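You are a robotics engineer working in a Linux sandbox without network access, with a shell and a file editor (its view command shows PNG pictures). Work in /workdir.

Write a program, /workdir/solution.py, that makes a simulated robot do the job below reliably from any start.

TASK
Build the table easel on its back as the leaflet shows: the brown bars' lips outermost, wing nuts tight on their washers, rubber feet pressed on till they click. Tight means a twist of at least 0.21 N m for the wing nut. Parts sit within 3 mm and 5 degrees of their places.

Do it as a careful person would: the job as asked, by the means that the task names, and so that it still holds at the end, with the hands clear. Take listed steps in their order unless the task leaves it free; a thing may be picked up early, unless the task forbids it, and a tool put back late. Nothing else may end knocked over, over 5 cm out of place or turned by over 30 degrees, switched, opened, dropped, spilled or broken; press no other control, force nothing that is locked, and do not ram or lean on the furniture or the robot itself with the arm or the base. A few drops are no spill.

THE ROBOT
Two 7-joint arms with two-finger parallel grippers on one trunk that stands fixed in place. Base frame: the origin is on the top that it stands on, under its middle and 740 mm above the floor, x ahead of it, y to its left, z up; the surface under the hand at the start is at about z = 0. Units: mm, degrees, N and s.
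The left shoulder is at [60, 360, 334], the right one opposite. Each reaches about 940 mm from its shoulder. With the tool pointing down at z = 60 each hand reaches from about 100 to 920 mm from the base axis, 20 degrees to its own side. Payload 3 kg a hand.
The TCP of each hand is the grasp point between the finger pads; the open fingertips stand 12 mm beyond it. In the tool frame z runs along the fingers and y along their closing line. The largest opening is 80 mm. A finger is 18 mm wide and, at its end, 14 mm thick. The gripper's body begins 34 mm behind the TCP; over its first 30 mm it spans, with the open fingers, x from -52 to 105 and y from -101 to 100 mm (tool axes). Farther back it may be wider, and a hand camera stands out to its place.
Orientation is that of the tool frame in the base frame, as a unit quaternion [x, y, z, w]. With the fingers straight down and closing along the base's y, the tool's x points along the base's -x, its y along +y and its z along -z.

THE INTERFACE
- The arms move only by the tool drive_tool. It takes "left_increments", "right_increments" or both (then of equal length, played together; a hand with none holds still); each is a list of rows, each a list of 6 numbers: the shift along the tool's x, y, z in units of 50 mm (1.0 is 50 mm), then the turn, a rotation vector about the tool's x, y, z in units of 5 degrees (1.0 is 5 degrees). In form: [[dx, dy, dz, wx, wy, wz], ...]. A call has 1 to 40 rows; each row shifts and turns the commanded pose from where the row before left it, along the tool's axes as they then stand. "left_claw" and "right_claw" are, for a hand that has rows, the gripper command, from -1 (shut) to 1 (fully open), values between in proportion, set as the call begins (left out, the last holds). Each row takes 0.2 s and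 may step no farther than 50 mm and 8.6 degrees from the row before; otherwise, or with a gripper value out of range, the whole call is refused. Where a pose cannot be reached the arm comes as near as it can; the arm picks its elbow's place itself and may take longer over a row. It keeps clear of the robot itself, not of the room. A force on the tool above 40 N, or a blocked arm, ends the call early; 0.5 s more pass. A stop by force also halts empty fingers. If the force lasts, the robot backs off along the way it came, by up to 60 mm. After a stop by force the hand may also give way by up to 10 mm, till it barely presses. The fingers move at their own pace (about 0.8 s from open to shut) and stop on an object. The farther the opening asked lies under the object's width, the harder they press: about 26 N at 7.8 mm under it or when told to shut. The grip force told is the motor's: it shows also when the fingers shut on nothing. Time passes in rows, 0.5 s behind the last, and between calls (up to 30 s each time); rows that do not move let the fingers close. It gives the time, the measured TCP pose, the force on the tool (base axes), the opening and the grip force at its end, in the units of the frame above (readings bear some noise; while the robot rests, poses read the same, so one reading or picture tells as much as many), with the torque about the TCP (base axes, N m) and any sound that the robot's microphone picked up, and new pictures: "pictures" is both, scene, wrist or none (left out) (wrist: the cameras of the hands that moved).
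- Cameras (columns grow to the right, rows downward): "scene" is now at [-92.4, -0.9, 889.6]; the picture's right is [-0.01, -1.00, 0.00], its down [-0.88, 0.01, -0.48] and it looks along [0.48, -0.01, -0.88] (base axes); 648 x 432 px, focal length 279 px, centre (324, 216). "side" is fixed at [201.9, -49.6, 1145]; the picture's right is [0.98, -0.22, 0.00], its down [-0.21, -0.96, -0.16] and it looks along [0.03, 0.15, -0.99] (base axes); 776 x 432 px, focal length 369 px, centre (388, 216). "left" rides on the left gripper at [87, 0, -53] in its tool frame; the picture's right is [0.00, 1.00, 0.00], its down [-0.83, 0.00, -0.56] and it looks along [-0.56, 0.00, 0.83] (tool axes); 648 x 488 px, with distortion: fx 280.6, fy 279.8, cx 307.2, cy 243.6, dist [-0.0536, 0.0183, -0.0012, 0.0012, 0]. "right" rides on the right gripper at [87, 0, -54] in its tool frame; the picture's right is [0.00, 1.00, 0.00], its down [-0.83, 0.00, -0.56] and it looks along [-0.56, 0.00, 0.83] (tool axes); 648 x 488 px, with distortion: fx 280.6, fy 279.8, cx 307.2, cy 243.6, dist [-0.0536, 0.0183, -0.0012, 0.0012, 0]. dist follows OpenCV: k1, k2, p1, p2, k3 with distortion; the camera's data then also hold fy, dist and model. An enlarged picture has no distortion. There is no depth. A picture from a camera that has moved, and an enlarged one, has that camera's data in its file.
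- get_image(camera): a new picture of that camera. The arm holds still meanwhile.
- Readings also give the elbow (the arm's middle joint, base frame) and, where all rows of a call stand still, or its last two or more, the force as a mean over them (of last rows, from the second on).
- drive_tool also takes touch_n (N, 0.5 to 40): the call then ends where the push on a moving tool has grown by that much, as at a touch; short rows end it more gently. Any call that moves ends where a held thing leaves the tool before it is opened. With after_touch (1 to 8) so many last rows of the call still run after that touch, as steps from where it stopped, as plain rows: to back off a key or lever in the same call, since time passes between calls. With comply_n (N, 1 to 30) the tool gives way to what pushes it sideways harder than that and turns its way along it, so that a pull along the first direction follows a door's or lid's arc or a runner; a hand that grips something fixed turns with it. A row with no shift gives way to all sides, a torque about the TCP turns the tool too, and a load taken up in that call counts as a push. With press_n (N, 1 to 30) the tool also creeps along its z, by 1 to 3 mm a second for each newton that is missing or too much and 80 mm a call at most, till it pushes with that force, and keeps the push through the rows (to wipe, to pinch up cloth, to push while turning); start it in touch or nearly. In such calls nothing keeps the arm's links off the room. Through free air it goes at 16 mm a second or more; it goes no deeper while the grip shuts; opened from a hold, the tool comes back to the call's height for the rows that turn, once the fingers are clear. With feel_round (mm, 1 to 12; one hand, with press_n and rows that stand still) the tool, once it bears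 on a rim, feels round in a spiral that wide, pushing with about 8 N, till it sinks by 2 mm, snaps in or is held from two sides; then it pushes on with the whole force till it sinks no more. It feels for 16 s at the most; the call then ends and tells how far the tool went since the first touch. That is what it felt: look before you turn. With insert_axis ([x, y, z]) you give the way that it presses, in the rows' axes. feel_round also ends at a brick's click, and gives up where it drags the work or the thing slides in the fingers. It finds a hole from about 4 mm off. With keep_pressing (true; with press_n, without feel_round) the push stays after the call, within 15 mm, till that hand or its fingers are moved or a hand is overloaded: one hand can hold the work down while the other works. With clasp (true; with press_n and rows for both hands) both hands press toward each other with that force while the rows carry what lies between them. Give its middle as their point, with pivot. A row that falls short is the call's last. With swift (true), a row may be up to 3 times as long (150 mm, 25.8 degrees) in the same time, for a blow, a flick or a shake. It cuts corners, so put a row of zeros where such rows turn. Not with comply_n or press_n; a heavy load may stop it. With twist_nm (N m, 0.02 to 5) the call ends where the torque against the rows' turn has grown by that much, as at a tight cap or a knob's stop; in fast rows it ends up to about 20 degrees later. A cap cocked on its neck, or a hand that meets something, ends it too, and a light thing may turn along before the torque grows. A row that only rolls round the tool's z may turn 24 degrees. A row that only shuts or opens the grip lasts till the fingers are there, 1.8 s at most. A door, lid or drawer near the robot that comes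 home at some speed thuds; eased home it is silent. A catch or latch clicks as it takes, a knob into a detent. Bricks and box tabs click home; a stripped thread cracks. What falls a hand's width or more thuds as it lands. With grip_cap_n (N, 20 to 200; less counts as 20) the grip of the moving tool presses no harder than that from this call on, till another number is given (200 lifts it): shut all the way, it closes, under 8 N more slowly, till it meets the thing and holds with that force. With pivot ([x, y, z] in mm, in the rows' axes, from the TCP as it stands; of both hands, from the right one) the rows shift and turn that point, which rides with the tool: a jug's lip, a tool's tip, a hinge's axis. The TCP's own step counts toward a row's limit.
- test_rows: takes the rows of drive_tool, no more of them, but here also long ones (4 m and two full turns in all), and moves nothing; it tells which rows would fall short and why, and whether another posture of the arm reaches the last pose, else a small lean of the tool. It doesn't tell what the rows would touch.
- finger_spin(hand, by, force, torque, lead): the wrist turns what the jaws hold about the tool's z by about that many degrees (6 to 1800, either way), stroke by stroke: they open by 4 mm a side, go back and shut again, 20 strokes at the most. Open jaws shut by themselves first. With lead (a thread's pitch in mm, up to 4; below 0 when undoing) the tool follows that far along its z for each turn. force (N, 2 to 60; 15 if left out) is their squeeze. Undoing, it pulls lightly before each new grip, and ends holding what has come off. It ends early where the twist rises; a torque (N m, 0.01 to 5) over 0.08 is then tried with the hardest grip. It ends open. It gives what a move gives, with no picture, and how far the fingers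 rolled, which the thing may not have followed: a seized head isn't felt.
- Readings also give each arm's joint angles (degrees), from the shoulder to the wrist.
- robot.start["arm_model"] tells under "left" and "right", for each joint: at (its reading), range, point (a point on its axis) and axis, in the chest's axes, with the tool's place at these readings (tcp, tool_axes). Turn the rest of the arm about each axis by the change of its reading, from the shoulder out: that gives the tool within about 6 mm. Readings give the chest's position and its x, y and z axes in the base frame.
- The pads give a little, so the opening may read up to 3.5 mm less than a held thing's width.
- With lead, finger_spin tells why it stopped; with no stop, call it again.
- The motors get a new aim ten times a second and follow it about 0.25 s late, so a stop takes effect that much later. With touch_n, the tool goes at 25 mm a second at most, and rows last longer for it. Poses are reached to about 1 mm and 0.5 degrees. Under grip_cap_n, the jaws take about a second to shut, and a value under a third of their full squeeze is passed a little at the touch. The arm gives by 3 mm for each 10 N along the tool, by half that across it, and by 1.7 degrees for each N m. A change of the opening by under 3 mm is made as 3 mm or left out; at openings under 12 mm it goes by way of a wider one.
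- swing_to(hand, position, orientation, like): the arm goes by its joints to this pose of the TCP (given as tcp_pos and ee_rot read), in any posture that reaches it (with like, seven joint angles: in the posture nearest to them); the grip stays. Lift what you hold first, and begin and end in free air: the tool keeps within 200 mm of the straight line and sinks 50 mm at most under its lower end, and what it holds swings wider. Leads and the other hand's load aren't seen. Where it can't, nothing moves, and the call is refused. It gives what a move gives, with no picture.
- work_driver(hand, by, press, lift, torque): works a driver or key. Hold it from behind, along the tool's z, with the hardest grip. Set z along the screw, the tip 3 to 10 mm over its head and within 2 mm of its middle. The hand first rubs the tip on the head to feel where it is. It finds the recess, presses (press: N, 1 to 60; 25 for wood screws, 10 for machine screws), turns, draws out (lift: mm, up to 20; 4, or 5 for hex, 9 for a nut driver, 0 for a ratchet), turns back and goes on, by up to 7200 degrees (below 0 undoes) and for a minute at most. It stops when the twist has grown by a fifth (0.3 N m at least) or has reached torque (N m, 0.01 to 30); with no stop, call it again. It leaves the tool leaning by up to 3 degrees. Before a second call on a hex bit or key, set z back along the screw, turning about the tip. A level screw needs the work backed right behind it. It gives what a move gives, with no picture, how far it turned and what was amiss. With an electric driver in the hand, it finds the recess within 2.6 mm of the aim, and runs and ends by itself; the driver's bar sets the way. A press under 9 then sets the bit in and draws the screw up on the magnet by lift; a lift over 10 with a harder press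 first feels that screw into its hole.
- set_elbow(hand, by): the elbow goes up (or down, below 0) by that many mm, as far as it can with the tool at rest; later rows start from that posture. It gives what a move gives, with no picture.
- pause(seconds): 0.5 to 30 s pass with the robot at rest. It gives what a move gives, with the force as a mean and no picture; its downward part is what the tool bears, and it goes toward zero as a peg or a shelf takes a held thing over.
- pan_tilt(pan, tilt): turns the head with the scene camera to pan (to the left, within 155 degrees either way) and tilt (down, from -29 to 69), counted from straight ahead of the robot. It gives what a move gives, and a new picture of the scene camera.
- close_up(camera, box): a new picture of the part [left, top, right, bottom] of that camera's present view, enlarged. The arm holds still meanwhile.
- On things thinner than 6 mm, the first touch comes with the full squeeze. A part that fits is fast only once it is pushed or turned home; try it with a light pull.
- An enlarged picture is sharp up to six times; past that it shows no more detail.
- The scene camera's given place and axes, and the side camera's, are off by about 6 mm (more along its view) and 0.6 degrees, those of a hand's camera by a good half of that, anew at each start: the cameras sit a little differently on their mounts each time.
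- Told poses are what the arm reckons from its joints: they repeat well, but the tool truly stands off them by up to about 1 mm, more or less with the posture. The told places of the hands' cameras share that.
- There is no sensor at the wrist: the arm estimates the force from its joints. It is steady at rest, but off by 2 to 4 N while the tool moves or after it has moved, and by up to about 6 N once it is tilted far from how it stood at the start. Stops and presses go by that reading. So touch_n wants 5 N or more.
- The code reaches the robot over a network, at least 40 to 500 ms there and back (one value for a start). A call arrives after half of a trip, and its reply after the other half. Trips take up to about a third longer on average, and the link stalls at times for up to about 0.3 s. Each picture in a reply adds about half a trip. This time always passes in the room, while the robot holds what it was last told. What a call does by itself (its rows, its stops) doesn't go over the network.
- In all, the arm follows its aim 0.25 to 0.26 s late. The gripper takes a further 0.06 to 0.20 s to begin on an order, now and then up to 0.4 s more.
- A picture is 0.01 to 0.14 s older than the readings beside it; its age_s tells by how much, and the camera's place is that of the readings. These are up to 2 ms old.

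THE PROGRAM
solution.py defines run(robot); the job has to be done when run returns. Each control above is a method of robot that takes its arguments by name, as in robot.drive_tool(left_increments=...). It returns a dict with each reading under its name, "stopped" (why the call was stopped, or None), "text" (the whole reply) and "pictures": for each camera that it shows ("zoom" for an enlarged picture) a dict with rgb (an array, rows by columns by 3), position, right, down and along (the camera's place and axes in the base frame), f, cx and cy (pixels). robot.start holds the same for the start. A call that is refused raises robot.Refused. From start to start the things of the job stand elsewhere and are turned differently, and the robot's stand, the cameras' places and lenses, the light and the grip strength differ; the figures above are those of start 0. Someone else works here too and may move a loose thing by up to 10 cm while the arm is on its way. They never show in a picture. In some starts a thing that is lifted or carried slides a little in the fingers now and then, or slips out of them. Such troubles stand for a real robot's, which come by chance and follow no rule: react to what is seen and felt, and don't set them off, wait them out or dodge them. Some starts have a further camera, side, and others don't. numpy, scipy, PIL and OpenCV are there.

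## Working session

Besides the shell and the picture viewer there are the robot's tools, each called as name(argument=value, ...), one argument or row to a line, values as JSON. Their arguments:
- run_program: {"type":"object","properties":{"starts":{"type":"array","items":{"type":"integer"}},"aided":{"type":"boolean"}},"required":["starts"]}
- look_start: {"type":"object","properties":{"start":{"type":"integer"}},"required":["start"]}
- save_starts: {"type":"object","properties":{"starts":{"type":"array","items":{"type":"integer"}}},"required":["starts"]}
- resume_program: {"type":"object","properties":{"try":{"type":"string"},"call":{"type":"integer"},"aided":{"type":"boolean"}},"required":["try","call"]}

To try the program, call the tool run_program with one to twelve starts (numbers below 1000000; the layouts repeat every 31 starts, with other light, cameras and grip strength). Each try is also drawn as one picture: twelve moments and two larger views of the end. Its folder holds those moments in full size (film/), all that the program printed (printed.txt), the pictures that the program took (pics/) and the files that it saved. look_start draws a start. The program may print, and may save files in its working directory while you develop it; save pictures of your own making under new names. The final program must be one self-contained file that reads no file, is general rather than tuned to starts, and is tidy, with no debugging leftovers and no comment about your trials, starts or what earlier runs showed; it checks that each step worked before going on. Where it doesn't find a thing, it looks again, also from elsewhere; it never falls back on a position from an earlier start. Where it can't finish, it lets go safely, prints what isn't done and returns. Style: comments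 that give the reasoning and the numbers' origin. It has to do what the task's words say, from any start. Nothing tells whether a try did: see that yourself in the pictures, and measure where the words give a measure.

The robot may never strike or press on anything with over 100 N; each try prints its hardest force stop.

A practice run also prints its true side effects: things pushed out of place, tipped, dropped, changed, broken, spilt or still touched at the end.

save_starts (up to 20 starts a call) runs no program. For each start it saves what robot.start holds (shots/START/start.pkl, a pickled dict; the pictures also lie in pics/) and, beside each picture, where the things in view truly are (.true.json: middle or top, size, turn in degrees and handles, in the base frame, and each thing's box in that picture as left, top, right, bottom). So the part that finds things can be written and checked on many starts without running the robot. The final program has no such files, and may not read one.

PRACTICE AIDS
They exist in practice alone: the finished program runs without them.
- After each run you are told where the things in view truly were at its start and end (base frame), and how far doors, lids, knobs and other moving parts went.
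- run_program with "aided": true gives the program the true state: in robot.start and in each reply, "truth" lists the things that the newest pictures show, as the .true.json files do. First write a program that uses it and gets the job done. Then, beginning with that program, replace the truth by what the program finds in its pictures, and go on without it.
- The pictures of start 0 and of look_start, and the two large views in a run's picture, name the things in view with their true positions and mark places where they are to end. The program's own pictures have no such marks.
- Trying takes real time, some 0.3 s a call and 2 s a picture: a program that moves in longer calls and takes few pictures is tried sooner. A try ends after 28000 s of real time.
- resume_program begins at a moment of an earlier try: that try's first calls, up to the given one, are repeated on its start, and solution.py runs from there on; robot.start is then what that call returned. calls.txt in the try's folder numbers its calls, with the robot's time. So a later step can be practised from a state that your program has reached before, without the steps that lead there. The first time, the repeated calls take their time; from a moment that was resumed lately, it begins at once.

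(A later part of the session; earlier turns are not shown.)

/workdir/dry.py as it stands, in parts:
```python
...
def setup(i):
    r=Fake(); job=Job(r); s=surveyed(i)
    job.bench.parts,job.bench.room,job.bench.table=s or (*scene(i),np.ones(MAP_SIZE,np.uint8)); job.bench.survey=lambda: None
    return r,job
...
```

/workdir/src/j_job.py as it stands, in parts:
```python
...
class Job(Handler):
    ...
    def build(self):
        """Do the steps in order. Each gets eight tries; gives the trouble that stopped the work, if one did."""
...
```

```bash
cd /workdir && cat src/h_grasp.py src/j_job.py
```

```text
# ---------------------------------------------------------------- grasps

# held is the part's pose in the tool frame; width is the opening that the fingers should stop at.
Grasp = namedtuple("Grasp", "tool held opening width cost")
# Close to the table the hand can tilt this far before its camera or its body touches.
TILT_RANGE = (-36, 55)
TILTS = (0, 20, -20, 36, -36, 54)
# Where each piece of wood may be taken, along its x and nearest to its balance first, and its width there.
WOOD_GRIPS = {"frame": ((0, -25, 25), 22), "mast": ((20, 60, -20, 100, -60), 20), "leg": ((0, -35, 35, -70, 70), 18),
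              "ledge": ((0, 30, -30, 62, -62), 24), "bar": ((0, 20, -20), 24)}


def tip_depth(tilt):
    """How far the fingertips' lowest corner is under the TCP."""
    return 12 * np.cos(np.radians(tilt)) + 9 * abs(np.sin(np.radians(tilt)))


def pinch(point, tips, yaw, tilt):
    """The tool over point, with the fingertips' lowest corner at the height tips.

    Past a tilt of 37 degrees that corner would lie ahead of the point, so the tool stands back.
    """
    back = max(0, 12 * np.sin(np.radians(tilt)) - 9 * np.cos(np.radians(tilt)))
    return flat(*point[:2], tips + tip_depth(tilt), yaw) @ down((-back, 0, 0), 0, tilt)


def squared_to(T, tool):
    """The pose of a round part, turned about its own axis so that its y lies along the closing line."""
    return T @ turn("z", heading(T[:3, :3].T @ tool[:3, 1]) - 90)


def pinches(part):
    """(tool, the part's pose, width, cost) for each way to take a part as it lies."""
    T, floor = part.T, carry(part.T, part.shape.corners)[:, 2].min()
    if part.kind in WOOD:
        spots, width = WOOD_GRIPS[part.kind]
        for (rank, x), yaw, tilt in itertools.product(enumerate(spots), (0, 180), TILTS):
            yield T @ pinch((x, 0), 2, yaw, tilt), T, width, 0.4 * rank + (tilt / 22) ** 2
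    elif part.kind == "washer":
        # The fingers close along the row of perches, and reach 3 mm under the washer if there is room.
        perched = floor > BOARD_TOP + 4
        for yaw, tilt in itertools.product(range(0, 360, 30), (0, 12, -12, 24, -24, 36, -36) if perched else (0,)):
            tool = pinch(part.middle, floor - (3 + abs(tilt) / 12) * perched, heading(T[:, 0]) + yaw, tilt)
            yield tool, squared_to(T, tool), 17, 2 * abs(np.cos(np.radians(yaw))) * perched + abs(tilt) / 8
    elif part.kind == "nut" and abs(T[2, 1]) < 0.55:
        # By the boss, with the wings between the pads.
        boss = carry(T, (0, 0, NUT_BOSS / 2))
        for side, tilt in itertools.product((90, -90), TILTS):
            tool = pinch(boss, max(boss[2] - 2, floor + 1), heading(T[:, 1]) + side, tilt)
            yield tool, T, 12, np.degrees(np.arccos(np.clip(-tool[:3, 2] @ T[:3, 2], -1, 1))) / 10
    elif part.kind == "nut":
        # A nut on its side is taken by the wings' tips, with the fingers square to the wings.
        for tilt in (-28, -36, -20):
            yield pinch(carry(T, (0, 0, 13)), floor, heading(T[:, 2]), tilt), T, 31, abs(tilt + 28) / 8
    elif 45 < lean(T) < 135:
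        # A lying foot: the pads stay 4 mm behind its mouth, so as to stay off the leg's shoulder.
        for tilt in TILTS:
            ahead = 9 * np.cos(np.radians(tilt)) + 12 * max(np.sin(np.radians(tilt)), 0)
            tool = pinch(carry(T, (0, 0, 4 + ahead)), floor + 2, heading(-T[:, 2]), tilt)
            yield tool, squared_to(T, tool), 16, abs(tilt - 30) / 20
    else:
        # A standing foot is taken with the hand tilted fully one way, so that it lies level at full tilt the other way.
        for yaw, tilt in itertools.product(range(0, 360, 30), TILTS):
            tool = pinch(part.middle, floor + 4.5, yaw, tilt)
            yield tool, squared_to(T, tool), 16, abs(tilt) / 40


def grasps(part):
    """The ways to take a part, plainest first; with the fingers well open, or barely where it is cramped."""
    found = [Grasp(tool, inv(tool) @ T, width + room, width, cost + extra)
             for tool, T, width, cost in pinches(part) for room, extra in ((16, 0), (9, 1.5))]
    return sorted(found, key=lambda grasp: grasp.cost)


@lru_cache(None)
def sample_loads(kind):
    """How a part that lies in its plain way will sit in the hand, to plan for steps ahead."""
    if kind is None:
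        return [None]
    part = Part(kind, SHAPES[kind], shift(z=PERCH_TOP * (kind == "washer")))
    tilts = (-36, 54) if kind == "foot" else (0, 0) if kind in WOOD else (0,)
    found = [grasp for grasp in grasps(part) if grasp.opening > grasp.width + 10]
    return [part.at([grasp.held for grasp in found if abs(grasp.tool[2, 0] - np.sin(np.radians(tilt))) < 0.01][index * (tilt == 0)])
            for index, tilt in enumerate(tilts)]


def landing(load, T):
    """The tool's pose that sets its load down as at T, as nearly as the hand can tilt; None if the load would topple."""
    wanted = T @ inv(load.T)
    yaw = heading(wanted[:, 1]) + 90
    along = flat(0, 0, 0, yaw)[:3, 0]
    tilt = np.clip(np.degrees(np.arctan2(wanted[:3, 2] @ along, -wanted[2, 2])), *TILT_RANGE)
    tool = down((0, 0, 0), yaw, tilt)
    part = load.at(tool @ load.T)
    # A nut rights itself from 47 degrees, where its weight passes over the boss's rim.
    if norm(untwist(inv(T) @ part.T)[3:]) > (40 if load.kind == "nut" else 12):
        return None
    lowest = min(carry(part.T, part.shape.corners)[:, 2].min(), -tip_depth(tilt))
    return shift(*(load.at(T).middle - part.middle)[:2], -lowest) @ tool


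Pick = namedtuple("Pick", "part grasp plan")


class Handler:
    """Takes parts up and sets them down, with whichever hand can."""

    def __init__(self, link, bench):
        self.arms, self.bench = link.arms, bench

    def picks(self, part, useful=lambda hand, load: True):
        """The picks that there is room for and that an arm can reach, plainest first."""
        space, tried = self.bench.space(), []
        for grasp in grasps(part):
            if any(tool is grasp.tool for tool in tried) or not space.takes(raised(grasp.tool, 1), grasp.opening):
                continue
            tried.append(grasp.tool)
            # From the hover the camera sees the part past the fingertips; a lowered camera needs more height.
            hover = raised(grasp.tool, 100 if part.kind in WOOD or grasp.tool[2, 0] < -0.1 else 52)
            for hand in sorted(HANDS, key=lambda hand: norm(SHOULDER[hand] - part.middle)):
                plan = useful(hand, part.at(grasp.held)) and space.plan(hand, [hover, grasp.tool])
                if plan:
                    yield Pick(part, grasp, plan)

    def close_on(self, arm, tool, width):
        """Lower the open fingers to tool and shut them on something of that width."""
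        arm.go(raised(tool, 30))
        # Where the fingertips have to go right down to the table, they feel for it.
        skim = carry(tool, hand_points(0))[:, 2].min() < self.bench.room.height(tool[:3, 3]) + 0.8
        arm.sink(raised(tool, -4 * skim), 7, 4)
        if arm.pose[2, 3] > tool[2, 3] + 2.5:
            raise Trouble("something was in the fingers' way", tool[:3, 3])
        if skim:
            arm.aim = arm.pose
            arm.rise(0.5)
        arm.grip(0)
        note("grip", arm.opening, width, (arm.pose - tool)[:3, 3])  #DBG
        if abs(arm.opening - width) > 3.5:
            raise Trouble("the fingers did not close on the part as they should", tool[:3, 3])

    def take(self, pick):
        """Carry out a pick; gives the arm, with the part lifted."""
        part, arm = pick.part, self.arms[pick.plan.hand]
        arm.travel(self.bench.space(), pick.plan)
        arm.grip(pick.grasp.opening)
        self.bench.locate(arm, part)
        grasp = min((grasp for grasp in grasps(part) if grasp.opening == pick.grasp.opening), default=None,
                    key=lambda grasp: norm(untwist(inv(pick.grasp.tool) @ grasp.tool)))
        if not grasp or norm(untwist(inv(pick.grasp.tool) @ grasp.tool)) > 20 or not self.bench.space().takes(raised(grasp.tool, 1), grasp.opening):
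            raise Trouble(f"the {part.kind} lies otherwise than it seemed")
        self.close_on(arm, grasp.tool, grasp.width)
        # The fingers centre and square the part; only the tool's misses along x and z remain.
        miss = (inv(arm.pose) @ grasp.tool)[:3, 3]
        arm.load = part.at(shift(miss[0], 0, miss[2]) @ grasp.held)
        self.bench.parts.remove(part)
        arm.go(raised(arm.aim, 20), step=8)
        arm.go(at_least(arm.aim, LOW), step=20)
        return arm

    def hold(self, frame, plan):
        """Grip one of the easel's sticks at the plan's last pose, and stay there."""
        arm, grip = self.arms[plan.hand], inv(frame.T) @ plan.poses[-1]
        arm.travel(self.bench.space(), plan)
        arm.grip(34)
        self.bench.locate(arm, frame)
        self.close_on(arm, frame.T @ grip, 18.5)
        arm.anchored = True
        return arm

    def drop_plan(self, space, hand, load, T):
        tool = landing(load, T)
        if tool is not None and space.takes(raised(tool, 1), 50):
            return space.plan(hand, [at_least(raised(tool, 40), LOW), tool])
        return None

    def set_down(self, arm, plan, T):
        arm.travel(self.bench.space(), plan)
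        tool, load = plan.poses[-1], arm.load
        arm.go(raised(tool, 36))
        arm.sink(raised(tool, -4), 5 if load.kind != "frame" else 7, 4)
        if arm.pose[2, 3] > tool[2, 3] + 8:
            raise Trouble("something lay where a part was to be set down", tool[:3, 3])
        arm.aim = arm.pose
        arm.let_go()
        self.bench.parts.append(load.at(T))
        arm.go(at_least(raised(arm.aim, 40), LOW), step=15)

    def free_poses(self, part, near):
        """Poses on the mat with room for a part and the fingers round it, nearest to a point first."""
        space = self.bench.space(part)
        ring = np.vstack([part.shape.cloud * (1, 1, 0) + step for step in lathe([(28, 0)], sides=8)])
        rests = [np.eye(4)] + [turn("y", 87), turn("y", -87)] * (part.kind == "foot")
        spots = np.array(list(itertools.product(range(210, 470, 40), range(-800, 600, 40))))
        for spot_xy in spots[norm(spots - near[:2]).argsort()]:
            for yaw, rest in itertools.product(range(0, 360, 45), rests):
                T = flat(*spot_xy, 0, yaw)
                if self.bench.on_table(carry(T, ring)) and space.headroom(T, ring)[0] >= 0:
                    yield T @ part.shape.resting(rest)

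    def move(self, part, poses, wanted=lambda T: True):
        """Move a part to the first of these poses that is wanted and that a hand can bring it to. Tells whether it did."""
        space = self.bench.space(part)
        picks = list(itertools.islice(self.picks(part, lambda hand, load: any(
            landing(load, load.shape.resting(rest)) is not None for rest in RESTS[part.kind][:2 if part.kind == "foot" else 1])), 10))
        for T in poses if picks else ():
            plans = ((pick, self.drop_plan(space, pick.plan.hand, part.at(pick.grasp.held), T)) for pick in picks)
            pick, plan = next(((pick, plan) for pick, plan in plans if plan), (None, None))
            if plan and wanted(T):
                note("move", part.kind, pick.plan.hand, T[:3, 3], heading(T[:, 0]))  #DBG
                arm = self.take(pick)
                self.set_down(arm, self.drop_plan(space, arm.hand, arm.load, T) or plan, T)
                return True
        return False

    def put_aside(self, arm):
        """Set down whatever an arm carries, at the nearest free spot."""
        space = self.bench.space()
        for T in itertools.islice(self.free_poses(arm.load, arm.aim[:3, 3]), 400):
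            plan = self.drop_plan(space, arm.hand, arm.load, T)
            if plan:
                return self.set_down(arm, plan, T)
        raise Trouble("there was no room to set a part down")


# ---------------------------------------------------------------- the job

def any_hand(kind):
    return ()


class Job(Handler):
    def __init__(self, robot):
        link = Link(robot)
        super().__init__(link, Bench(link))
        self.done = 0           # how many of the steps are
        self.tries = 0          # how often the next one has failed

    def find(self, kind):
        """The loose parts of a kind, the surest first; if none is known, the whole table is looked over again."""
        if not self.bench.of_kind(kind):
            self.bench.survey()
        parts = self.bench.of_kind(kind)
        if not parts:
            raise Trouble(f"no {kind} is to be seen")
        return [part for part in parts if part.score > SURE] or sorted(parts, key=lambda part: -part.score)

    @property
    def frame(self):
        return self.find("frame")[0]

    def site(self, index=None, F=None, without=()):
        """The room as it will be at a step, with the easel at F."""
        index, F = self.done if index is None else index, self.frame.T if F is None else F
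        used_up = {step.kind for step in STEPS[self.done:index + 1]} - {step.kind for step in STEPS[index + 1:]}
        loose = self.bench.space(*without, *[part for part in self.bench.parts if part.kind in used_up | {"frame"}])
        return Site(F, loose, loose.plus(easel(index).at(F)))

    def hands_needed(self, kind):
        """The hands without which some part of this kind could not be taken up easily."""
        needed = set()
        for part in self.bench.of_kind(kind):
            costs = {}
            for pick in itertools.islice(self.picks(part), 8):
                costs[pick.plan.hand] = min(costs.get(pick.plan.hand, 99), pick.grasp.cost + pick.plan.cost)
            easy = [hand for hand, cost in costs.items() if cost < min(costs.values()) + 2.5]
            needed.update(easy if len(easy) == 1 else ())
        return needed

    def lasts(self, F, most, limit, needed):
        """How many of the coming steps, up to most, can be done with the easel at F and no more awkwardly than limit."""
        def able(hand):
            ways = (step.way(site, hand, load) for load in sample_loads(step.kind))
            return any(max(plan.cost for plan in way if plan) < limit for way in ways if way)

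        for count, step in enumerate(STEPS[self.done:self.done + most]):
            site, hands = self.site(self.done + count, F), needed(step.kind)
            if not (all(map(able, hands)) if hands else any(map(able, HANDS))):
                return count
        return most

    def workplaces(self):
        """Free poses for the easel, from the middle of the strip that both arms reach outward."""
        space, shape, yaw_now = self.bench.space(self.frame), easel(self.done), heading(self.frame.T[:, 0])
        outline = np.vstack([shape.cloud[::3] * (1, 1, 0) + step for step in lathe([(12, 0)], sides=4)])
        spots = sorted(itertools.product(range(200, 480, 25), range(-600, 440, 40), range(0, 360, 30)),
                       key=lambda s: abs(s[0] - 305) / 60 + abs(s[1]) / 100 + abs(wrap(s[2] - yaw_now)) / 200)
        for x, y, yaw in spots:
            T = flat(x, y, 0, yaw)
            if space.headroom(T, outline)[0] >= 0 and self.bench.on_table(carry(T, outline)):
                yield T

    def make_room(self):
        """Move the easel, if the coming steps cannot be done where it lies, to where the most of them can."""
        step, left, now = STEPS[self.done], len(STEPS) - self.done, self.frame.T
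        stage = sum(other.stage == step.stage for other in STEPS[self.done:])
        # Before a stage begins all of it should be possible; later the next step will do.
        wanted = stage if STEPS[self.done - 1].stage != step.stage else 1
        needed = lru_cache(None)(self.hands_needed)
        here = self.lasts(now, wanted, 5, needed if step.kind == "washer" else any_hand)
        stuck = self.tries == 4     # a step that has failed so often is tried in another place
        if here == wanted and not stuck:
            return
        for limit, hands in ((2.5, needed), (4.5, any_hand), (MOST_AWKWARD, any_hand)):
            places, best = [], 0 if stuck else here
            for F in itertools.islice(self.workplaces(), 400):
                count = self.lasts(F, left, limit, hands) if norm(untwist(inv(now) @ F)) > 25 else 0
                if count > max(best - 2, 0 if stuck else here):
                    # It will be set down a few mm off, and that must not matter.
                    count = self.lasts(shift(4, 4) @ F, self.lasts(shift(-4, -4) @ F, count, limit + 1, hands), limit + 1, hands)
                    places += [(count, F)] * (count > (0 if stuck else here))
                    best = max(best, count)
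                if best >= min(left, stage + 6) or sum(count >= stage for count, _ in places) > 5:
                    break
            if self.move(self.frame, [F for _, F in sorted(places, key=lambda place: -place[0])]) or here:
                return
        raise Trouble("no place was found for the easel")

    def whim(self):
        """A random addition to a plan's cost, so that a step that keeps failing is tried in other ways."""
        return CHANCE.random() * 2 * max(self.tries - 1, 0)

    def deliveries(self, step, part):
        """(pick, way) for the picks after which the same hand can do the step."""
        site, ways = self.site(without=[part]), {}

        def way(hand, load):
            key = hand, load.T.round(1).tobytes()
            if key not in ways:
                ways[key] = step.way(site, hand, load)
            return ways[key]

        return ((pick, way(pick.plan.hand, part.at(pick.grasp.held))) for pick in self.picks(part, way))

    def fetch(self, step):
        """Take up a part for the step, and give the way to do it. A part that lies badly is first set down better."""
        goal = carry(self.frame.T, np.mean(next(iter(step.adds.values()))[0][0], 0))
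        for _ in range(3):
            parts = sorted(self.find(step.kind), key=lambda part: norm(part.middle - goal))
            for part in parts:
                options = list(itertools.islice(self.deliveries(step, part), 4))
                if options:
                    pick, way = min(options, key=lambda o: o[0].grasp.cost + o[0].plan.cost + o[1].plan.cost + self.whim())
                    note("fetch", step.name, pick.plan.hand, part.middle, "costs %.1f %.1f %.1f" % (pick.grasp.cost, pick.plan.cost, way.plan.cost))  #DBG
                    self.take(pick)
                    return way
            if not any(self.move(part, itertools.islice(self.free_poses(part, (goal + part.middle) / 2 + (80, 0, 0)), 600),
                                 lambda T: any(self.deliveries(step, part.at(T)))) for part in parts):
                break
        raise Trouble(f"no {step.kind} could be reached")

    def recover(self, trouble):
        """Get both hands empty and up, and look again where things may have changed."""
        for arm in self.arms.values():
            arm.aim, arm.anchored = arm.pose, False
            if arm.load is None and arm.aim[2, 3] < LOW:
                arm.let_go(8)
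            if arm.aim[2, 3] < LOW + 14:
                with suppress(Trouble):     # as far as it gets will do
                    arm.go(at_least(arm.aim, LOW + 14), step=10)
        for arm in self.arms.values():
            if arm.load is not None:
                self.put_aside(arm)
        if trouble.point is not None:
            self.bench.search(trouble.point)

    def do(self, step):
        self.make_room()
        if step.kind:
            way = self.fetch(step)
        else:
            ways = [step.way(self.site(), hand, None) for hand in HANDS]
            way = min(filter(None, ways), key=lambda way: way.plan.cost + way.holder.cost + self.whim())
        step.carry_out(self, way)
        self.done += 1
        self.frame.shape = self.bench.shapes["frame"] = easel(self.done)

    def build(self):
        """Do the steps in order. Each gets eight tries; gives the trouble that stopped the work, if one did."""
        trouble = None
        while self.done < len(STEPS) and self.tries < 8:
            try:
                if trouble:
                    self.recover(trouble)
                if self.bench.table is None:
                    self.bench.survey()
                note("STEP", STEPS[self.done].name)  #DBG
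                self.do(STEPS[self.done])
                trouble, self.tries = None, 0
            except Trouble as caught:
                note("TROUBLE", caught)  #DBG
                trouble, self.tries = caught, self.tries + 1
        return trouble

    def stand_back(self):
        for action in (lambda: self.recover(Trouble("")), *[lambda a=arm: a.park(self.bench.space()) for arm in self.arms.values()]):
            try:
                action()
            except Trouble as trouble:
                print(f"While standing back, {trouble}.")


def run(robot):
    job = Job(robot)
    trouble = job.build()
    job.stand_back()
    if trouble:
        print(f"Stopped because {trouble}. Not done:", ", ".join(step.name for step in STEPS[job.done:]))
    else:
        print("The easel is built.")
    note("RESULT", job.done, len(STEPS), trouble)  #DBG
```

```bash
cd /workdir && cat src/i_steps.py
```

```text
# ---------------------------------------------------------------- the leaflet's steps

# The easel's pose, the room without the easel, and the room with it.
Site = namedtuple("Site", "F loose space")
Way = namedtuple("Way", "plan holder")      # the working hand's plan, and that of the hand that holds the easel
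LEGS = [flat(*(a + b) / 2, FRAME_TOP, heading(b - a)) for a, b in zip(STUDS[:2], STUDS[2:])]
NUT_SEAT = BAR_TOP + WASHER_THICK
NUT_START = STUD_TOP - 4.4                  # a nut sinks this far before the thread begins


def plainest(plans):
    """The first plan in a plain posture, or else the least awkward one."""
    best = None
    for plan in filter(None, plans):
        best = min(best or plan, plan, key=lambda plan: plan.cost)
        if best.cost < 1:
            break
    return best


def holder_for(site, plan, spots):
    """A plan for the other hand to grip the easel at one of these spots while plan is carried out."""
    hand = OTHER[plan.hand]
    found = []
    for tilt, spot_pose, yaw in itertools.product(TILTS, spots, (0, 180)):
        tool = site.F @ spot_pose @ pinch((0, 0), -1, yaw, tilt)
        holder = site.space.takes(tool, 34) and site.space.plan(hand, [raised(tool, 56), tool], beside=plan.path[-1])
        if holder:
            # The arms' true postures stray from the planned ones, so room between them counts for much.
            apart = arms_apart(plan.hand, plan.path, holder.path[-1])
            if apart > 52:
                found.append(holder._replace(cost=holder.cost + max(0, 90 - apart) / 25))
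                if found[-1].cost < 1:
                    break
    return plainest(found)


def measure_load(arm, view, give, reaches, slides):
    """How the load truly sits in the fingers, and the support for that; slides are the slips to reckon with."""
    view.hide(None)
    expected = view.tool @ arm.load.T  #DBG

    def fitted(slip):
        T = view.tool @ twist(slip) @ arm.load.T
        return fit(view, arm.load.shape, T, np.array(give, float), reaches, T[:3, :3])

    best = fitted(np.zeros(6))
    if best[1] < 0.7:
        # Among many tries one fits a little better by chance, so a slide has to fit clearly better.
        slid = max(map(fitted, slides), key=lambda find: find[1])
        best = slid if slid[1] > best[1] + 0.2 else best
    note("in hand", arm.load.kind, untwist(inv(expected) @ best[0]), "%.2f" % best[1])  #DBG
    tag(view, "in hand", kind=arm.load.kind, T0=expected, T1=best[0], score=best[1])  #DBG
    return inv(view.tool) @ best[0], best[1]


class Lay:
    """Lay a stick or a bar over its two pins."""
    stage = "wood"
    SLIDES = [(x, 0, z, 0, pitch, 0) for pitch in (0, 3, -3, 7, -7, 12, -12) for x in (0, 6, -6) for z in (0, 3)]

    def __init__(self, name, kind, place):
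        self.name, self.kind, self.place = name, kind, place
        self.drop = (DOWEL_TOP if kind == "mast" else STUD_TOP) - place[2, 3]
        self.hover = STUD_TOP + 22 - place[2, 3]
        self.adds = {name: list(zip(SHAPES[kind].at(place), SHAPES[kind].inks))}

    def way(self, site, hand, load):
        T = site.F @ self.place
        tool = T @ inv(load.T)
        if site.loose.headroom(T, load.shape.cloud)[0] > 3 and site.space.takes(tool, 38):
            plan = site.space.plan(hand, [raised(tool, self.hover), tool])
            return plan and Way(plan, None)
        return None

    def carry_out(self, job, way):
        arm, frame = job.arms[way.plan.hand], job.frame
        arm.travel(job.bench.space(), way.plan)
        # A hole clears its pin by 0.55 mm, and the pin's chamfer adds 1 mm; later tries are nudged by as much.
        for nudge in ((0, 0), (0, 0), (1.3, 0), (-1.3, 0), (0, 1.3), (0, -1.3)):
            view = arm.look(carry(arm.pose, (30, 0, 0)), 300)
            held, support = measure_load(arm, view, (10, 3, 1, 1, 1.5, 2), (3, 1.5, 0.8, 0.5), self.SLIDES)
            if support > 0.4:
                arm.load.T = held
            view.hide(arm.load)
            job.bench.locate(arm, frame, view)
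            tool = frame.T @ self.place @ shift(*nudge) @ inv(arm.load.T)
            arm.go(raised(tool, self.hover - 8))
            arm.centre(raised(tool, self.drop + 2.5))
            arm.sink(raised(arm.aim, -self.drop - 6), 6, 3)
            note("left to go", arm.pose[2, 3] - tool[2, 3])  #DBG
            if arm.pose[2, 3] < tool[2, 3] + 2.2:
                break
            arm.go(raised(tool, self.hover), step=10)
        else:
            raise Trouble(f"the {self.name} would not go over its pins")
        load, arm.aim = arm.load, arm.pose
        arm.let_go()
        arm.go(raised(tool, 85), step=20)
        place = frame.T @ self.place
        view = arm.look(carry(place, load.shape.middle), load.shape.radius + 15)
        T, support = fit(view, load.shape, place, np.array([1.5, 1.5, 1, 0.5, 1, 1]), (3, 1.5, 0.8), place[:3, :3])
        off = norm(carry(T, load.shape.corners) - carry(place, load.shape.corners)).max()
        note("laid", self.name, untwist(inv(place) @ T), "%.1f %.2f" % (off, support))  #DBG
        tag(view, "laid", kind=self.kind, T0=place, T1=T, score=support)  #DBG
        if support < 0.4 or off > 5:
            job.bench.parts.append(load.at(T))
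            raise Trouble(f"the {self.name} did not stay in its place")


def sight_stud(job, arm, stud):
    """Where a stud's axis meets the table, from a close look."""
    for _ in range(2):
        T = shift(*carry(job.frame.T, (*stud, 0)))
        view = arm.look(T[:3, 3] + (0, 0, 45), 14)
        S, support = fit(view, SHAPES["stud"], T, np.array([10, 10, 0, 0, 0, 0.0]), (3, 2, 1, 0.6))
        note("stud", (S - T)[:2, 3], "%.2f" % support)  #DBG
        tag(view, "stud", kind="stud", T0=T, T1=S, score=support)  #DBG
        if support > 0.6:
            return S[:3, 3]
        job.bench.locate(arm, job.frame)
    return carry(job.frame.T, (*stud, 0))


class Thread:
    """Put a washer or a nut on its stud."""
    SLIDES = [(x, 0, z, 0, pitch, 0) for pitch in (0, 15, -15) for x in (0, 2.5, -2.5) for z in (0, 2.5)]

    def __init__(self, kind, index):
        self.name, self.kind, self.stud = f"{kind} {index + 1}", kind, STUDS[index]
        self.stage = "washers" if kind == "washer" else self.name
        self.rest = BAR_TOP if kind == "washer" else NUT_START
        radius, height = (9, WASHER_THICK) if kind == "washer" else (16.5, 18)
        self.adds = {self.name: [(lathe([(radius, self.rest), (radius, self.rest + height)], shift(*self.stud), 12), None)]}
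        self.yaw = 0.0          # how the part was put on, against the frame

    def way(self, site, hand, load):
        def plan(yaw):
            tool = site.F @ flat(*self.stud, STUD_TOP, yaw) @ inv(load.T)
            lowest = raised(tool, max(self.rest - STUD_TOP, BAR_TOP + 1.5 - carry(tool, hand_points(0))[:, 2].min()))
            return site.space.takes(lowest, 28) and site.space.plan(hand, [raised(tool, 44), lowest])

        # Fingers that close across the bar are farthest from its lip.
        best = plainest(plan(yaw) for yaw in (90, 270, 60, 120, 240, 300, 30, 150, 210, 330, 0, 180))
        return best and Way(best, None)

    def slid(self, arm):
        """Look at the part in the fingers; tells whether it has slid, and if so takes that down."""
        view = arm.look(carry(arm.pose @ arm.load.T, arm.load.shape.middle), arm.load.shape.radius + 8)
        held, support = measure_load(arm, view, (3, 1, 0.7, 2, 5, 10 * (self.kind == "nut")), (2, 1, 0.6), self.SLIDES)
        # What the pick told is surer than this slanting view: its error is that of the stud's sighting, and cancels.
        change = untwist(inv(arm.load.T) @ held)
        slid = support > 0.45 and (norm(change[:3]) > 2 or norm(change[3:5]) > 7)
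        if slid:
            arm.load.T = held
        return slid

    def put_on(self, job, arm):
        """Lower the part over its stud; tells whether it went on."""
        top = sight_stud(job, arm, self.stud) + (0, 0, STUD_TOP)
        tool = flat(*top, heading((arm.aim @ arm.load.T)[:, 0])) @ inv(arm.load.T)
        deep = min(STUD_TOP - self.rest, carry(tool, hand_points(0))[:, 2].min() - BAR_TOP)

        def depth():
            return tool[2, 3] - arm.pose[2, 3]

        arm.go(raised(tool, 12))
        arm.centre(raised(tool, 2.5))
        arm.sink(raised(arm.aim, -deep - 5), 7, 1.5)
        note("depth", depth(), deep)  #DBG
        if 1.3 < depth() < 0.6 * deep:      # past the chamfer, and only rubbing
            arm.sink(raised(arm.aim, depth() - deep - 3), 7, 1.5)
            note("depth", depth(), deep)  #DBG
        if depth() < 0.6 * deep:
            arm.aim = arm.pose
            arm.feel_in((0, 0, -1))
            note("felt", (tool - arm.pose)[:3, 3])  #DBG
        arm.aim = arm.pose
        # A washer that has tipped in the fingers goes down just as far, but beside its stud.
        return depth() > 0.6 * deep and not (self.kind == "washer" and self.slid(arm))

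    def carry_out(self, job, way):
        arm = job.arms[way.plan.hand]
        for _ in range(4):
            arm.travel(job.bench.space(), way.plan)
            if self.slid(arm):
                way = self.way(job.site(), arm.hand, arm.load)
                if not way:
                    raise Trouble(f"the {self.name} has slid too far in the fingers")
                arm.travel(job.bench.space(), way.plan)
            if self.put_on(job, arm):
                break
            arm.go(raised(arm.aim, 44), step=8)
        else:
            raise Trouble(f"the {self.name} would not go over its stud")
        released = arm.pose @ arm.load.T
        self.yaw = heading(released[:, 0]) - heading(job.frame.T[:, 0])
        arm.let_go(9)
        arm.go(raised(arm.aim, 46), step=12)
        if self.sight(arm, flat(*released[:2, 3], self.rest, heading(released[:, 0]))) is None:
            job.bench.locate(arm, job.frame)
            if self.sight(arm, job.frame.T @ flat(*self.stud, self.rest, self.yaw)) is None:
                raise Trouble(f"the {self.name} is not on its stud", released[:3, 3])

    def sight(self, arm, place):
        """The part's pose on its stud, if it is seen near that place."""
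        view = arm.look(place[:3, 3] + (0, 0, 5), 24)
        if self.kind == "washer":
            view.hiders += SHAPES["stud"].at(shift(*place[:2, 3]))
        T, best = None, 0.5
        for yaw in range(0, 180, 20 if self.kind == "nut" else 180):
            give = np.array([3, 3, 1.5, 0, 0, 20.0 * (self.kind == "nut")])
            found, support = fit(view, SHAPES[self.kind], place @ turn("z", yaw), give, (3, 2, 1, 0.6))
            if support > best:
                T, best = found, support
            if best > 0.8:
                break
        note("on stud", self.name, untwist(inv(place) @ T) if T is not None else None, "%.2f" % best)  #DBG
        tag(view, "on stud", kind=self.kind, T0=place, T1=T, score=best)  #DBG
        return T


class Tighten:
    """Run a nut down by half turns and tighten it, while the other hand holds the far end of the easel."""
    kind = None
    GRIP = 14           # the TCP over the nut's underside: the pads have the boss, and the wings between them

    def __init__(self, nut):
        self.name, self.stage, self.nut, self.stud = f"tightening {nut.name}", nut.stage, nut, nut.stud
        self.spots = [shift(150, 0, FRAME_TOP)] if self.stud[0] < 0 else [leg @ shift(-126) for leg in LEGS]
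        self.adds = {nut.name: [(lathe([(16.5, NUT_SEAT), (16.5, NUT_SEAT + 18)], shift(*self.stud), 12), None)]}
        self.bottom = NUT_START

    def strokes(self, site, hand, beside=None):
        """Plans for a half turn clockwise and the way back above the wings, from the middle of the wrist's range outward."""
        point = carry(site.F, (*self.stud, NUT_SEAT + self.GRIP))
        middle = heading(point - SHOULDER[hand]) + 180 + ZERO[hand][6]
        for yaw in middle + 90 + np.array([0, 30, -30, 55, -55]):
            poses = [down(point, yaw - turned) for turned in (0, 90, 180)]
            back = [raised(T, 36) for T in poses[::-1]]
            if site.loose.headroom(between(*poses[:2], 9, 15) + between(*poses[1:], 9, 15), hand_points(20)).min() > 0:
                plan = site.space.plan(hand, [back[-1], *poses, *back], 2, beside)
                if plan:
                    yield plan

    def way(self, site, hand, _):
        for plan in itertools.islice(self.strokes(site, hand), 3):
            holder = holder_for(site, plan, self.spots)
            if holder:
                return Way(plan, holder)
        return None

    def sight(self, job, arm):
        """The nut's pose on its stud."""
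        for _ in range(2):
            T = self.nut.sight(arm, job.frame.T @ flat(*self.stud, self.bottom, self.nut.yaw))
            if T is not None:
                return T
            job.bench.locate(arm, job.frame)
        raise Trouble(f"the {self.nut.name} was not made out on its stud")

    def stroke(self, arm, start, angle):
        """Grip the nut from above start, turn it by up to angle and let go. Tells whether it was tight."""
        arm.sink(start, 7, 5)
        if arm.pose[2, 3] > start[2, 3] + 3:
            raise Trouble("the fingers came down on a nut's wing")
        arm.grip(0)
        slack = arm.opening
        # Aiming 1.5 mm deeper presses with 4 N and follows the thread.
        pressed = raised(arm.aim, -1.5)
        stopped = arm.go(*[pressed @ turn("z", angle * share) for share in (0, 0.5, 1)], angle=23, twist_nm=0.5)
        # On a seated nut the pads slip round the boss till the wings wedge them apart: by 1.2 mm at 0.5 N m.
        wedged, loaded = arm.opening - slack, arm.read("wrist_torque")[2]
        arm.grip(max(18, arm.opening + 4))
        torque = abs(loaded - arm.read("wrist_torque")[2])
        note("stroke", round(angle), stopped, "slack %.1f wedged %.1f torque %.2f z %.1f" % (slack, wedged, torque, arm.pose[2, 3]))  #DBG
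        return (wedged > 0.8 or stopped is not None) and torque > 0.35

    def carry_out(self, job, way):
        holder = job.hold(job.frame, way.holder)
        arm = holder.other
        plan = max(self.strokes(job.site(), arm.hand, holder.q), default=None,
                   key=lambda plan: min(arms_apart(arm.hand, plan.path, holder.q), 90) / 25 - plan.cost)
        if not plan:
            raise Trouble("there was no room to turn a nut")
        arm.travel(job.bench.space(), plan)
        arm.grip(18)
        first, nut = heading(plan.poses[0][:, 0]), self.sight(job, arm)
        turned = (first - heading(nut[:, 0]) + 10) % 180 - 10       # where in the stroke the wings now stand
        for _ in range(22):
            start = down((*nut[:2, 3], self.bottom + self.GRIP), first - turned)
            back = wrap(heading(arm.aim[:, 0]) - first + 90) - 90 + turned
            above = at_least(arm.aim, start[2, 3] + 30)
            arm.go(*[above @ turn("z", back * share) for share in (0, 0, 0.5, 1)], step=15, angle=23)
            arm.go(raised(start, 26))
            tight = self.stroke(arm, start, 180 - turned)
            self.nut.yaw = heading(arm.pose[:, 0]) - heading(job.frame.T[:, 0])
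            self.bottom = max(self.bottom - (180 - turned) / 360, NUT_SEAT)     # the pitch is 1 mm
            turned = (first - heading(arm.pose[:, 0]) + 10) % 180 - 10
            if tight:
                break
        arm.go(raised(arm.aim, 36), step=15)
        seated = self.sight(job, arm)[2, 3] < NUT_SEAT + 3
        holder.let_go()
        holder.go(raised(holder.aim, 56), step=20)
        if not (tight and seated):
            raise Trouble(f"the {self.nut.name} did not come tight on its washer")


class Press:
    """Press a foot on its peg, while the other hand holds that leg."""
    kind = "foot"
    RUN = PEG_ROOT - PEG_TIP + 10       # the push starts 10 mm before the peg
    SLIDES = [(x, 0, z, 0, pitch, 0) for pitch in (0, 15, -15) for x in (0, 3, -3) for z in (0, 3)]

    def __init__(self, index):
        self.name = self.stage = f"foot {index + 1}"
        self.leg = LEGS[index]
        self.place = self.leg @ shift(PEG_ROOT, 0, PLY / 2) @ turn("y", -90)
        self.adds = {self.name: [(SHAPES["foot"].at(self.place)[0], None)]}

    def seated(self, F, load):
        return min((F @ self.place @ turn("z", flip) @ inv(load.T) for flip in (0, 180)), key=lambda tool: tool[2, 2])

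    def way(self, site, hand, load):
        tool, along = self.seated(site.F, load), (site.F @ self.leg)[:3, 0]
        start, end = shift(*-self.RUN * along) @ tool, shift(*10 * along) @ tool
        if tool[2, 2] < -0.5 and site.space.takes(tool, 30) and site.space.takes(start, 30):
            plan = site.space.plan(hand, [raised(start, 60), start, end])
            holder = plan and holder_for(site, plan, [self.leg @ shift(x) for x in (40, 15, 55)])
            return holder and Way(plan, holder)
        return None

    def carry_out(self, job, way):
        arm, frame = job.arms[way.plan.hand], job.frame
        arm.travel(job.bench.space(), way.plan)
        arm.anchored = True
        holder = job.hold(frame, way.holder)
        leg = frame.T @ self.leg
        view = arm.look(carry(arm.pose @ arm.load.T, arm.load.shape.middle), 22)
        held, support = measure_load(arm, view, (0.7, 1, 3, 2, 5, 0), (2, 1, 0.6), self.SLIDES)
        change = untwist(inv(arm.load.T) @ held)
        if support > 0.45 and (norm(change[:3]) > 1.5 or norm(change[3:5]) > 6):
            arm.load.T = held
        along = leg[:3, 0]
        arm.go(shift(*-self.RUN * along) @ self.seated(frame.T, arm.load), step=15)
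        view = arm.look(carry(leg, (PEG_ROOT, 0, 6)), 35)
        T, support = fit(view, SHAPES["leg"], leg, np.array([3, 3, 0, 0, 0, 0.0]), (3, 2, 1, 0.6))
        note("peg", untwist(inv(leg) @ T), "%.2f" % support)  #DBG
        tag(view, "peg", kind="leg", T0=leg, T1=T, score=support)  #DBG
        tool = shift(*(T - leg)[:3, 3] * (support > 0.4)) @ self.seated(frame.T, arm.load)
        arm.centre(shift(*(7 - self.RUN) * along) @ tool, along)
        clicked = self.push(arm, tool, along)
        if clicked:
            arm.let_go()
        arm.go(shift(*-self.RUN * along) @ tool, step=8)
        arm.anchored = False
        holder.let_go()
        for hand in (holder, arm):
            hand.go(raised(hand.aim, 60), step=20)
        if not clicked:
            raise Trouble(f"the {self.name} did not click")

    @staticmethod
    def push(arm, tool, along):
        """Push the foot over the peg and home; tells whether it clicked."""
        def short():
            return (tool - arm.pose)[:3, 3] @ along

        arm.sink(shift(*14 * along) @ arm.aim, 6, 2)
        note("short", short())  #DBG
        if short() > 8:
            arm.aim = arm.pose
            arm.feel_in(along)
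            note("felt", short())  #DBG
            if short() > 8:
                return False
        # The push grows by about 5 N a step; such fits take 24 N at the most.
        before = arm.read("force")
        for _ in range(10):
            if "heard" in arm.link.reading["text"] or (before - arm.read("force")) @ along > 28:
                break
            arm.go(shift(*2.5 * along) @ arm.aim, step=1.3)
            note("push", round(short(), 1), (before - arm.read("force")) @ along, "heard" in arm.link.reading["text"])  #DBG
        clicked, arm.aim = "heard" in arm.link.reading["text"], arm.pose
        return clicked


NUTS = [Thread("nut", index) for index in range(4)]
STEPS = [Lay("mast", "mast", shift(z=FRAME_TOP)), Lay("first leg", "leg", LEGS[0]), Lay("second leg", "leg", LEGS[1]),
         # A bar's lip is on its +y side, and has to face away from the frame's middle.
         Lay("ledge", "ledge", flat(*DOWELS[0], FRAME_TOP + PLY, 90)), Lay("top bar", "bar", flat(*DOWELS[1], FRAME_TOP + PLY, -90)),
         *[Thread("washer", index) for index in range(4)], *[step for nut in NUTS for step in (nut, Tighten(nut))], Press(0), Press(1)]


@lru_cache(None)
def easel(done):
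    """The easel's shape once so many steps are done."""
    pieces = {"frame": list(zip(SHAPES["frame"].solids, SHAPES["frame"].inks))}
    for step in STEPS[:done]:
        pieces.update(step.adds)
    return Shape([solid for piece in pieces.values() for solid in piece])
```

```bash
cd /workdir && cat dry.py ex/log.py build.py ed.py t9.py && ls runs | tail -8
```

```text
import dbg,sys,lay,traceback
from dbg import *
EV=[]
def nt(*a,level=1):
    if a[0] in('fetch','move','TROUBLE'): EV.append(a)
dbg.note=nt
class Fake:
    class Refused(Exception): pass
    def __init__(s):
        s.q={h:parked_posture(h) for h in HANDS}; s.o={h:80. for h in HANDS}; s.start=s.reply(); s.start['pictures']={h:None for h in HANDS}; s.n=dict(rows=0,swing=0)
    def reply(s,text=''):
        r=dict(stopped=None,text=text)
        for h in HANDS:
            T=link_frames(h,s.q[h])[0,7]; r.update({h+'_tcp_pos':T[:3,3],h+'_ee_rot':Rotation.from_matrix(T[:3,:3]).as_quat(),h+'_joint angles':(s.q[h]-ZERO[h])*SIGN[h],h+'_opening':s.o[h]})
        return r
    def pause(s,**k): return s.reply()
    def drive_tool(s,**k):
        h='left' if 'left_increments' in k else 'right'; T=link_frames(h,s.q[h])[0,7]; P=[]
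        for r in k[h+'_increments']: T=T@twist(np.array(r)*(50,50,50,5,5,5)); P.append(T)
        p=glide(h,s.q[h],P+[T,T]); s.n['rows']+=len(P)
        if h+'_claw' in k: s.o[h]=max((k[h+'_claw']+1)*40,15)
        if ((p[-1]<RANGE[:,0])|(p[-1]>RANGE[:,1])).any(): return s.reply('out of reach')
        s.q[h]=p[-1]; return s.reply()
    def swing_to(s,hand,like,**k): s.q[hand]=np.array(like)*SIGN[hand]+ZERO[hand]; s.n['swing']+=1; return s.reply()
Bench.locate=lambda *a: None
Bench.search=lambda *a: None
def close_on(self,arm,tool,width): arm.go(tool); arm.grip(0)
Handler.close_on=close_on
def simple(self,job,way):
    arm=job.arms[way.plan.hand]
    if isinstance(self,Tighten):
        h=job.hold(job.frame,way.holder); plan=next(iter(self.strokes(job.site(),arm.hand,h.q)),None)
        if not plan: raise Trouble('no room to turn')
        arm.travel(job.bench.space(),plan); arm.go(*plan.poses[1:]); h.let_go(); h.rise(56); EV.append(('fetch','T',arm.hand,0,'%.1f %.1f'%(plan.cost,way.holder.cost))); return
    arm.travel(job.bench.space(),way.plan)
    if way.holder: arm.anchored=True; h=job.hold(job.frame,way.holder)
    arm.go(*way.plan.poses[1:]); arm.let_go(); arm.rise(55)
    if way.holder: h.let_go(); h.rise(56)
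for c in (Lay,Thread,Tighten,Press): c.carry_out=simple
def surveyed(i):
    for f in sorted(glob.glob('runs/*/views.pkl'),reverse=True):
        if int(f.split('start')[1].split('/')[0])%31==i and int(f[5:8])>=28:
            e=pickle.load(open(f,'rb'))['extra']
            if e: return [Part(k,SHAPES[k],T,sc) for k,T,sc in e['parts']],Space(e['heights'].repeat(4,0).repeat(4,1),e['tall']),e['table'].repeat(4,0).repeat(4,1)
def setup(i):
    r=Fake(); job=Job(r); s=surveyed(i)
    job.bench.parts,job.bench.room,job.bench.table=s or (*scene(i),np.ones(MAP_SIZE,np.uint8)); job.bench.survey=lambda: None
    return r,job
def scene(i):
    tr=lay.truth(i); parts=[]; tall=[np.array([(-1,0,0,710.)])]
    for t in tr:
        k=t['name'].split()[-1]; c=np.array(t['centre']); yaw=t['yaw']
        if k=='leaflet': tall.append(ConvexHull(carry(flat(*c[:2],0,yaw+90 if np.cos(np.radians(yaw+90))>0 else yaw-90)@shift(-96.5),TENT)).equations)
        if k not in KIND: continue
        r=np.eye(4)
        if k=='nut' and t['tilt']>30: r=RESTS[k][1 if t['tilt']>80 else 2]
        if k=='foot' and t['tilt']>30: r=RESTS[k][1]
        if k=='leg': yaw-=0
        z={'washer':17,'board':0}.get(k,9 if k in('nut','foot') and c[2]>15 else 0)
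        parts.append(Part(k,SHAPES[k],flat(*c[:2],z,yaw+180*(k=='ledge'))@SHAPES[k].resting(r)))
    W=[p for p in parts if p.kind=='washer']; parts=[p for p in parts if p.kind!='board']
    if len(W)<4: W=[Part('washer',SHAPES['washer'],flat(242,y,17,90)) for y in(-92,-144,-196,-248)]; parts=[p for p in parts if p.kind!='washer']+W; EV.append(('madeup',))
    m=np.mean([w.T[:3,3] for w in W],0); parts.append(Part('board',SHAPES['board'],flat(*m[:2],0,heading(W[0].T[:,0])+180)@shift(0,48)))
    for k,n in(('nut',4),('foot',2)):
        for j in range(n-sum(p.kind==k for p in parts)): parts.append(Part(k,SHAPES[k],flat(420+40*j,m[1]-200-50*(k=='nut'),0))); EV.append(('madeup',))
    if len(tall)==1: tall.append(ConvexHull(carry(flat(485,max([m[1]+250]+[p.middle[1]+270 for p in parts if p.middle[0]>440 and p.kind in('nut','bar','foot','ledge') and p.middle[1]<m[1]+250])),TENT)).equations)
    my=[p for p in parts if p.kind=='mast'][0].middle[1]
    room=Space(None,tall).plus([np.array(block(215,320,my+45,my+200,0,22))]+[lathe([(75,0),(75,60)],shift(45,y)) for y in(360,-360)])
    return parts,room
if __name__=='__main__':
  for i in map(int,sys.argv[1:]):
    EV.clear(); t0=time.time(); r,job=setup(i)
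    try: tr=job.build(); job.stand_back()
    except Exception: tr=' '.join(traceback.format_exc().splitlines()[-3:])
    print(i,'done',job.done,tr,'cpu %.0f'%(time.time()-t0),r.n,' '.join({'fetch':lambda a:a[2][0]+('' if max(map(float,a[4].replace("costs","").split()[-2:]))<4 else "!"),'move':lambda a:'[%s %s %d,%d,%d]'%(a[1],a[2][0],*a[3][:2],a[4]),'TROUBLE':lambda a:'<%s>'%a[1],'madeup':lambda a:'?'}[a[0]](a) for a in EV),flush=True)

import pickle,time,traceback
np.set_printoptions(precision=2,suppress=True,linewidth=200)
LOG=open('log.txt','w'); VIEWS=[]; STATE=dict(n=0,t=0,truth=[],level=1)
def note(*a,level=1):
    if level<=STATE['level']: print('%d %.0f'%(STATE['n'],STATE['t']),*a,file=LOG,flush=True)
def tag(view,name,**k):
    VIEWS.append(dict(name=name,n=view.n,tool=view.tool,T=view.T,opening=view.opening,mat=view.mat,f=view.f,centre=view.centre,hiders=list(view.hiders),**k))
_init=View.__init__
def _new(self,*a): _init(self,*a); self.n=STATE['n']
View.__init__=_new
class Spy:
    def __init__(s,r): s.r=r; s.start=r.start; s.Refused=r.Refused; s.f=open('spy.txt','w'); STATE['truth']+=r.start.get('truth',[])
    def __getattr__(s,name):
        def f(**k):
            short={a:('%dx'%len(b) if 'increments' in a else np.round(b,2).tolist() if isinstance(b,(list,float)) else b) for a,b in k.items()}
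            try: r=getattr(s.r,name)(**k)
            except s.r.Refused as e:
                STATE['n']+=1; print(STATE['n'],name,short,'REFUSED',e,file=s.f,flush=True); raise
            STATE['n']+=1; STATE['t']=r.get('t',STATE['t']); STATE['truth']+=r.get('truth',[])
            h=[h for h in HANDS if any(h in str(x) for x in list(k)+[k.get('hand'),k.get('camera')])]
            extra=[l for l in r['text'].split('\n') if not l.startswith(('left_','right_','t:','chest','head pan'))]
            print(STATE['n'],'%.1f'%STATE['t'],name,short,*['| %s p%s F%s M%s o%s q%s'%(x[0],r.get(x+'_tcp_pos'),r.get(x+'_force'),r.get(x+'_wrist_torque'),r.get(x+'_opening'),np.round(r.get(x+'_joint angles',[])).astype(int).tolist()) for x in h],' / '.join(extra)[:400] if name!='close_up' else '',file=s.f,flush=True)
            return r
        return f
_sv=Bench.survey
def _survey(self):
    _sv(self)
    if 'extra' not in STATE: STATE['extra']=dict(parts=[(p.kind,p.T.copy(),p.score) for p in self.parts],heights=self.room.heights[::4,::4].copy(),tall=self.room.tall,table=self.table[::4,::4].copy())
Bench.survey=_survey
_run=globals().get('run')
def run(robot):
    t=time.process_time()
    try: (globals().get('main') or _run)(Spy(robot))
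    except Exception: note(traceback.format_exc())
    note('END cpu %.0f'%(time.process_time()-t))
    pickle.dump(dict(views=VIEWS,truth=STATE['truth'],extra=STATE.get('extra')),open('views.pkl','wb')); print('\n'*3000)
import sys,glob
parts=[f for f in sorted(glob.glob('src/*.py'))]
extra=[a for a in sys.argv[1:] if not a.startswith('-')]
text=''.join(open(f).read() for f in parts+extra)
if not extra: text=''.join(l for l in text.splitlines(True) if not l.rstrip().endswith('#DBG'))
open('solution.py','w').write(text)
def sub(p,*pairs):
    p='src/'+p if '/' not in p else p
    s=open(p).read()
    for a,b in zip(pairs[::2],pairs[1::2]):
        assert s.count(a)==1,(p,a,s.count(a)); s=s.replace(a,b)
    open(p,'w').write(s)
def cut(p,a,b,new):
    p='src/'+p if '/' not in p else p
    s=open(p).read(); assert s.count(a)==1,(a,s.count(a)); i=s.index(a); j=s.index(b,i) if b else len(s); open(p,'w').write(s[:i]+new+s[j:])
from t4 import *
r,job=setup(int(sys.argv[1])); kind=sys.argv[2]
job.bench.parts=[p for p in job.bench.parts if p.kind not in('mast','leg','ledge','bar') or p.kind==kind]; space=job.bench.space()
for part in job.bench.of_kind(kind):
    P=list(job.picks(part)); print(part.middle.round(),round(heading(part.T[:,0])),len(P),[(p.plan.hand[0],round(np.degrees(np.arcsin(p.grasp.tool[2,0]))),round(float(p.plan.cost),1)) for p in P[:4]])
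    if len(P)<2:
      for g in grasps(part):
        if g.opening-g.width<10: continue
        hr=space.headroom(raised(g.tool,1),hand_points(round(g.opening)))[0]; s=''
        for h in HANDS:
            q=solve_arm(h,g.tool)
            if not len(q): s+=' '+h[0]+'-'; continue
            q=q[awkwardness(q).argsort()]; a=space.admits(h,q); s+=' %s%.1f%s'%(h[0],awkwardness(q[0]),why(space,h,q[:1]))+('(%.1f)'%awkwardness(q[a][0]) if a.any() else '')
        print('    yaw %d tilt %d room %d'%(heading(g.tool[:,1])+90,np.degrees(np.arcsin(g.tool[2,0])),hr),s)
026_start39
026_start42
026_start46
026_start52
026_start59
027_start124
028_start124
028_start130
```

```bash
cd /workdir && (python t9.py 0 foot | cut -c1-150 | head -80; python t9.py 0 nut | cut -c1-150 | head -40)
```

```text
[308. 609.   9.] -3 4 [('l', 36, 0.2), ('l', 20, 0.2), ('l', 0, 0.1), ('l', -20, 6.1)]
[188. -60.  10.] 0 100 [('r', 0, 0.7), ('l', 0, 0.3), ('r', 0, 0.7), ('l', 0, 0.3)]
[  99. -180.   10.] 0 26 [('r', 0, 6.9), ('r', 0, 5.7), ('r', 0, 5.7), ('r', 0, 5.7)]
[379. -18.   9.] 86 20 [('r', 0, 0.1), ('l', 0, 1.8), ('r', 0, 0.8), ('l', 0, 0.1)]
[ 204. -369.    9.] -42 1 [('r', 54, 0.1)]
    yaw 137 tilt 0 room -86  l1.2fix-6other-1 r6.2fix-6
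    yaw -42 tilt 0 room 3  l1.2other-23 r6.2ok(6.2)
    yaw 137 tilt 20 room -56  l- r4.5ok(4.5)
    yaw 137 tilt -20 room -118  l0.6fix-21other-47 r18.2self-23fix-25low-58
    yaw -42 tilt 20 room -108  l0.6fix-21other-47 r18.2self-23fix-21
    yaw -42 tilt -20 room 3  l- r3.5ok(3.5)
    yaw 137 tilt 36 room 3  l- r3.7ok(3.7)
    yaw 137 tilt -36 room -146  l1.1fix-41other-52 r9.0self-37fix-58low-77
    yaw -42 tilt 36 room -127  l1.1fix-41other-52 r9.0self-31fix-41
    yaw -42 tilt -36 room 3  l- r4.2self-21(4.4)
    yaw 137 tilt 54 room 0  l- r0.1ok(0.1)
    yaw -42 tilt 54 room -149  l2.1fix-59other-34low-14 r3.7self-19fix-59low-112
[ 447. -320.    9.] 1 13 [('r', 0, 0.0), ('l', 0, 3.3), ('r', 0, 0.0), ('l', 0, 3.3)]
[ 510. -345.    9.] -102 11 [('r', 0, 0.0), ('r', 0, 0.0), ('r', 20, 0.9), ('r', -20, 2.3)]
```

```bash
cd /workdir && cat > t10.py <<'E'
from dry import *
import dry
r,job=setup(int(sys.argv[1])); stop=sys.argv[2]
class Stop(Exception): pass
def nt2(*a,level=1):
    if a[0] in('fetch','move','TROUBLE','STEP'): print(*a,'cpu %.0f'%time.process_time())
    if a[0]=='TROUBLE' and stop in str(a[1]): raise Stop
dbg.note=nt2
try: job.build()
except Stop: pass
import pickle
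pickle.dump(dict(parts=[(p.kind,p.T,p.score) for p in job.bench.parts],done=job.done,q=r.q),open('st.pkl','wb'))
E
python t10.py 0 'no nut' | tail -12
```

```text
STEP nut 1 cpu 12
move frame left [300.  80.   0.] 59.99999999999999 cpu 22
fetch nut 1 right [ 203.64 -368.92    8.85] costs 5.4 0.1 0.5 cpu 23
STEP tightening nut 1 cpu 23
STEP nut 2 cpu 23
fetch nut 2 right [ 447.1  -320.05    8.85] costs 0.0 0.0 0.1 cpu 23
STEP tightening nut 2 cpu 23
STEP nut 3 cpu 23
fetch nut 3 right [ 509.72 -344.54    8.85] costs 0.0 0.0 0.2 cpu 24
STEP tightening nut 3 cpu 24
STEP nut 4 cpu 24
TROUBLE no nut could be reached cpu 24
```

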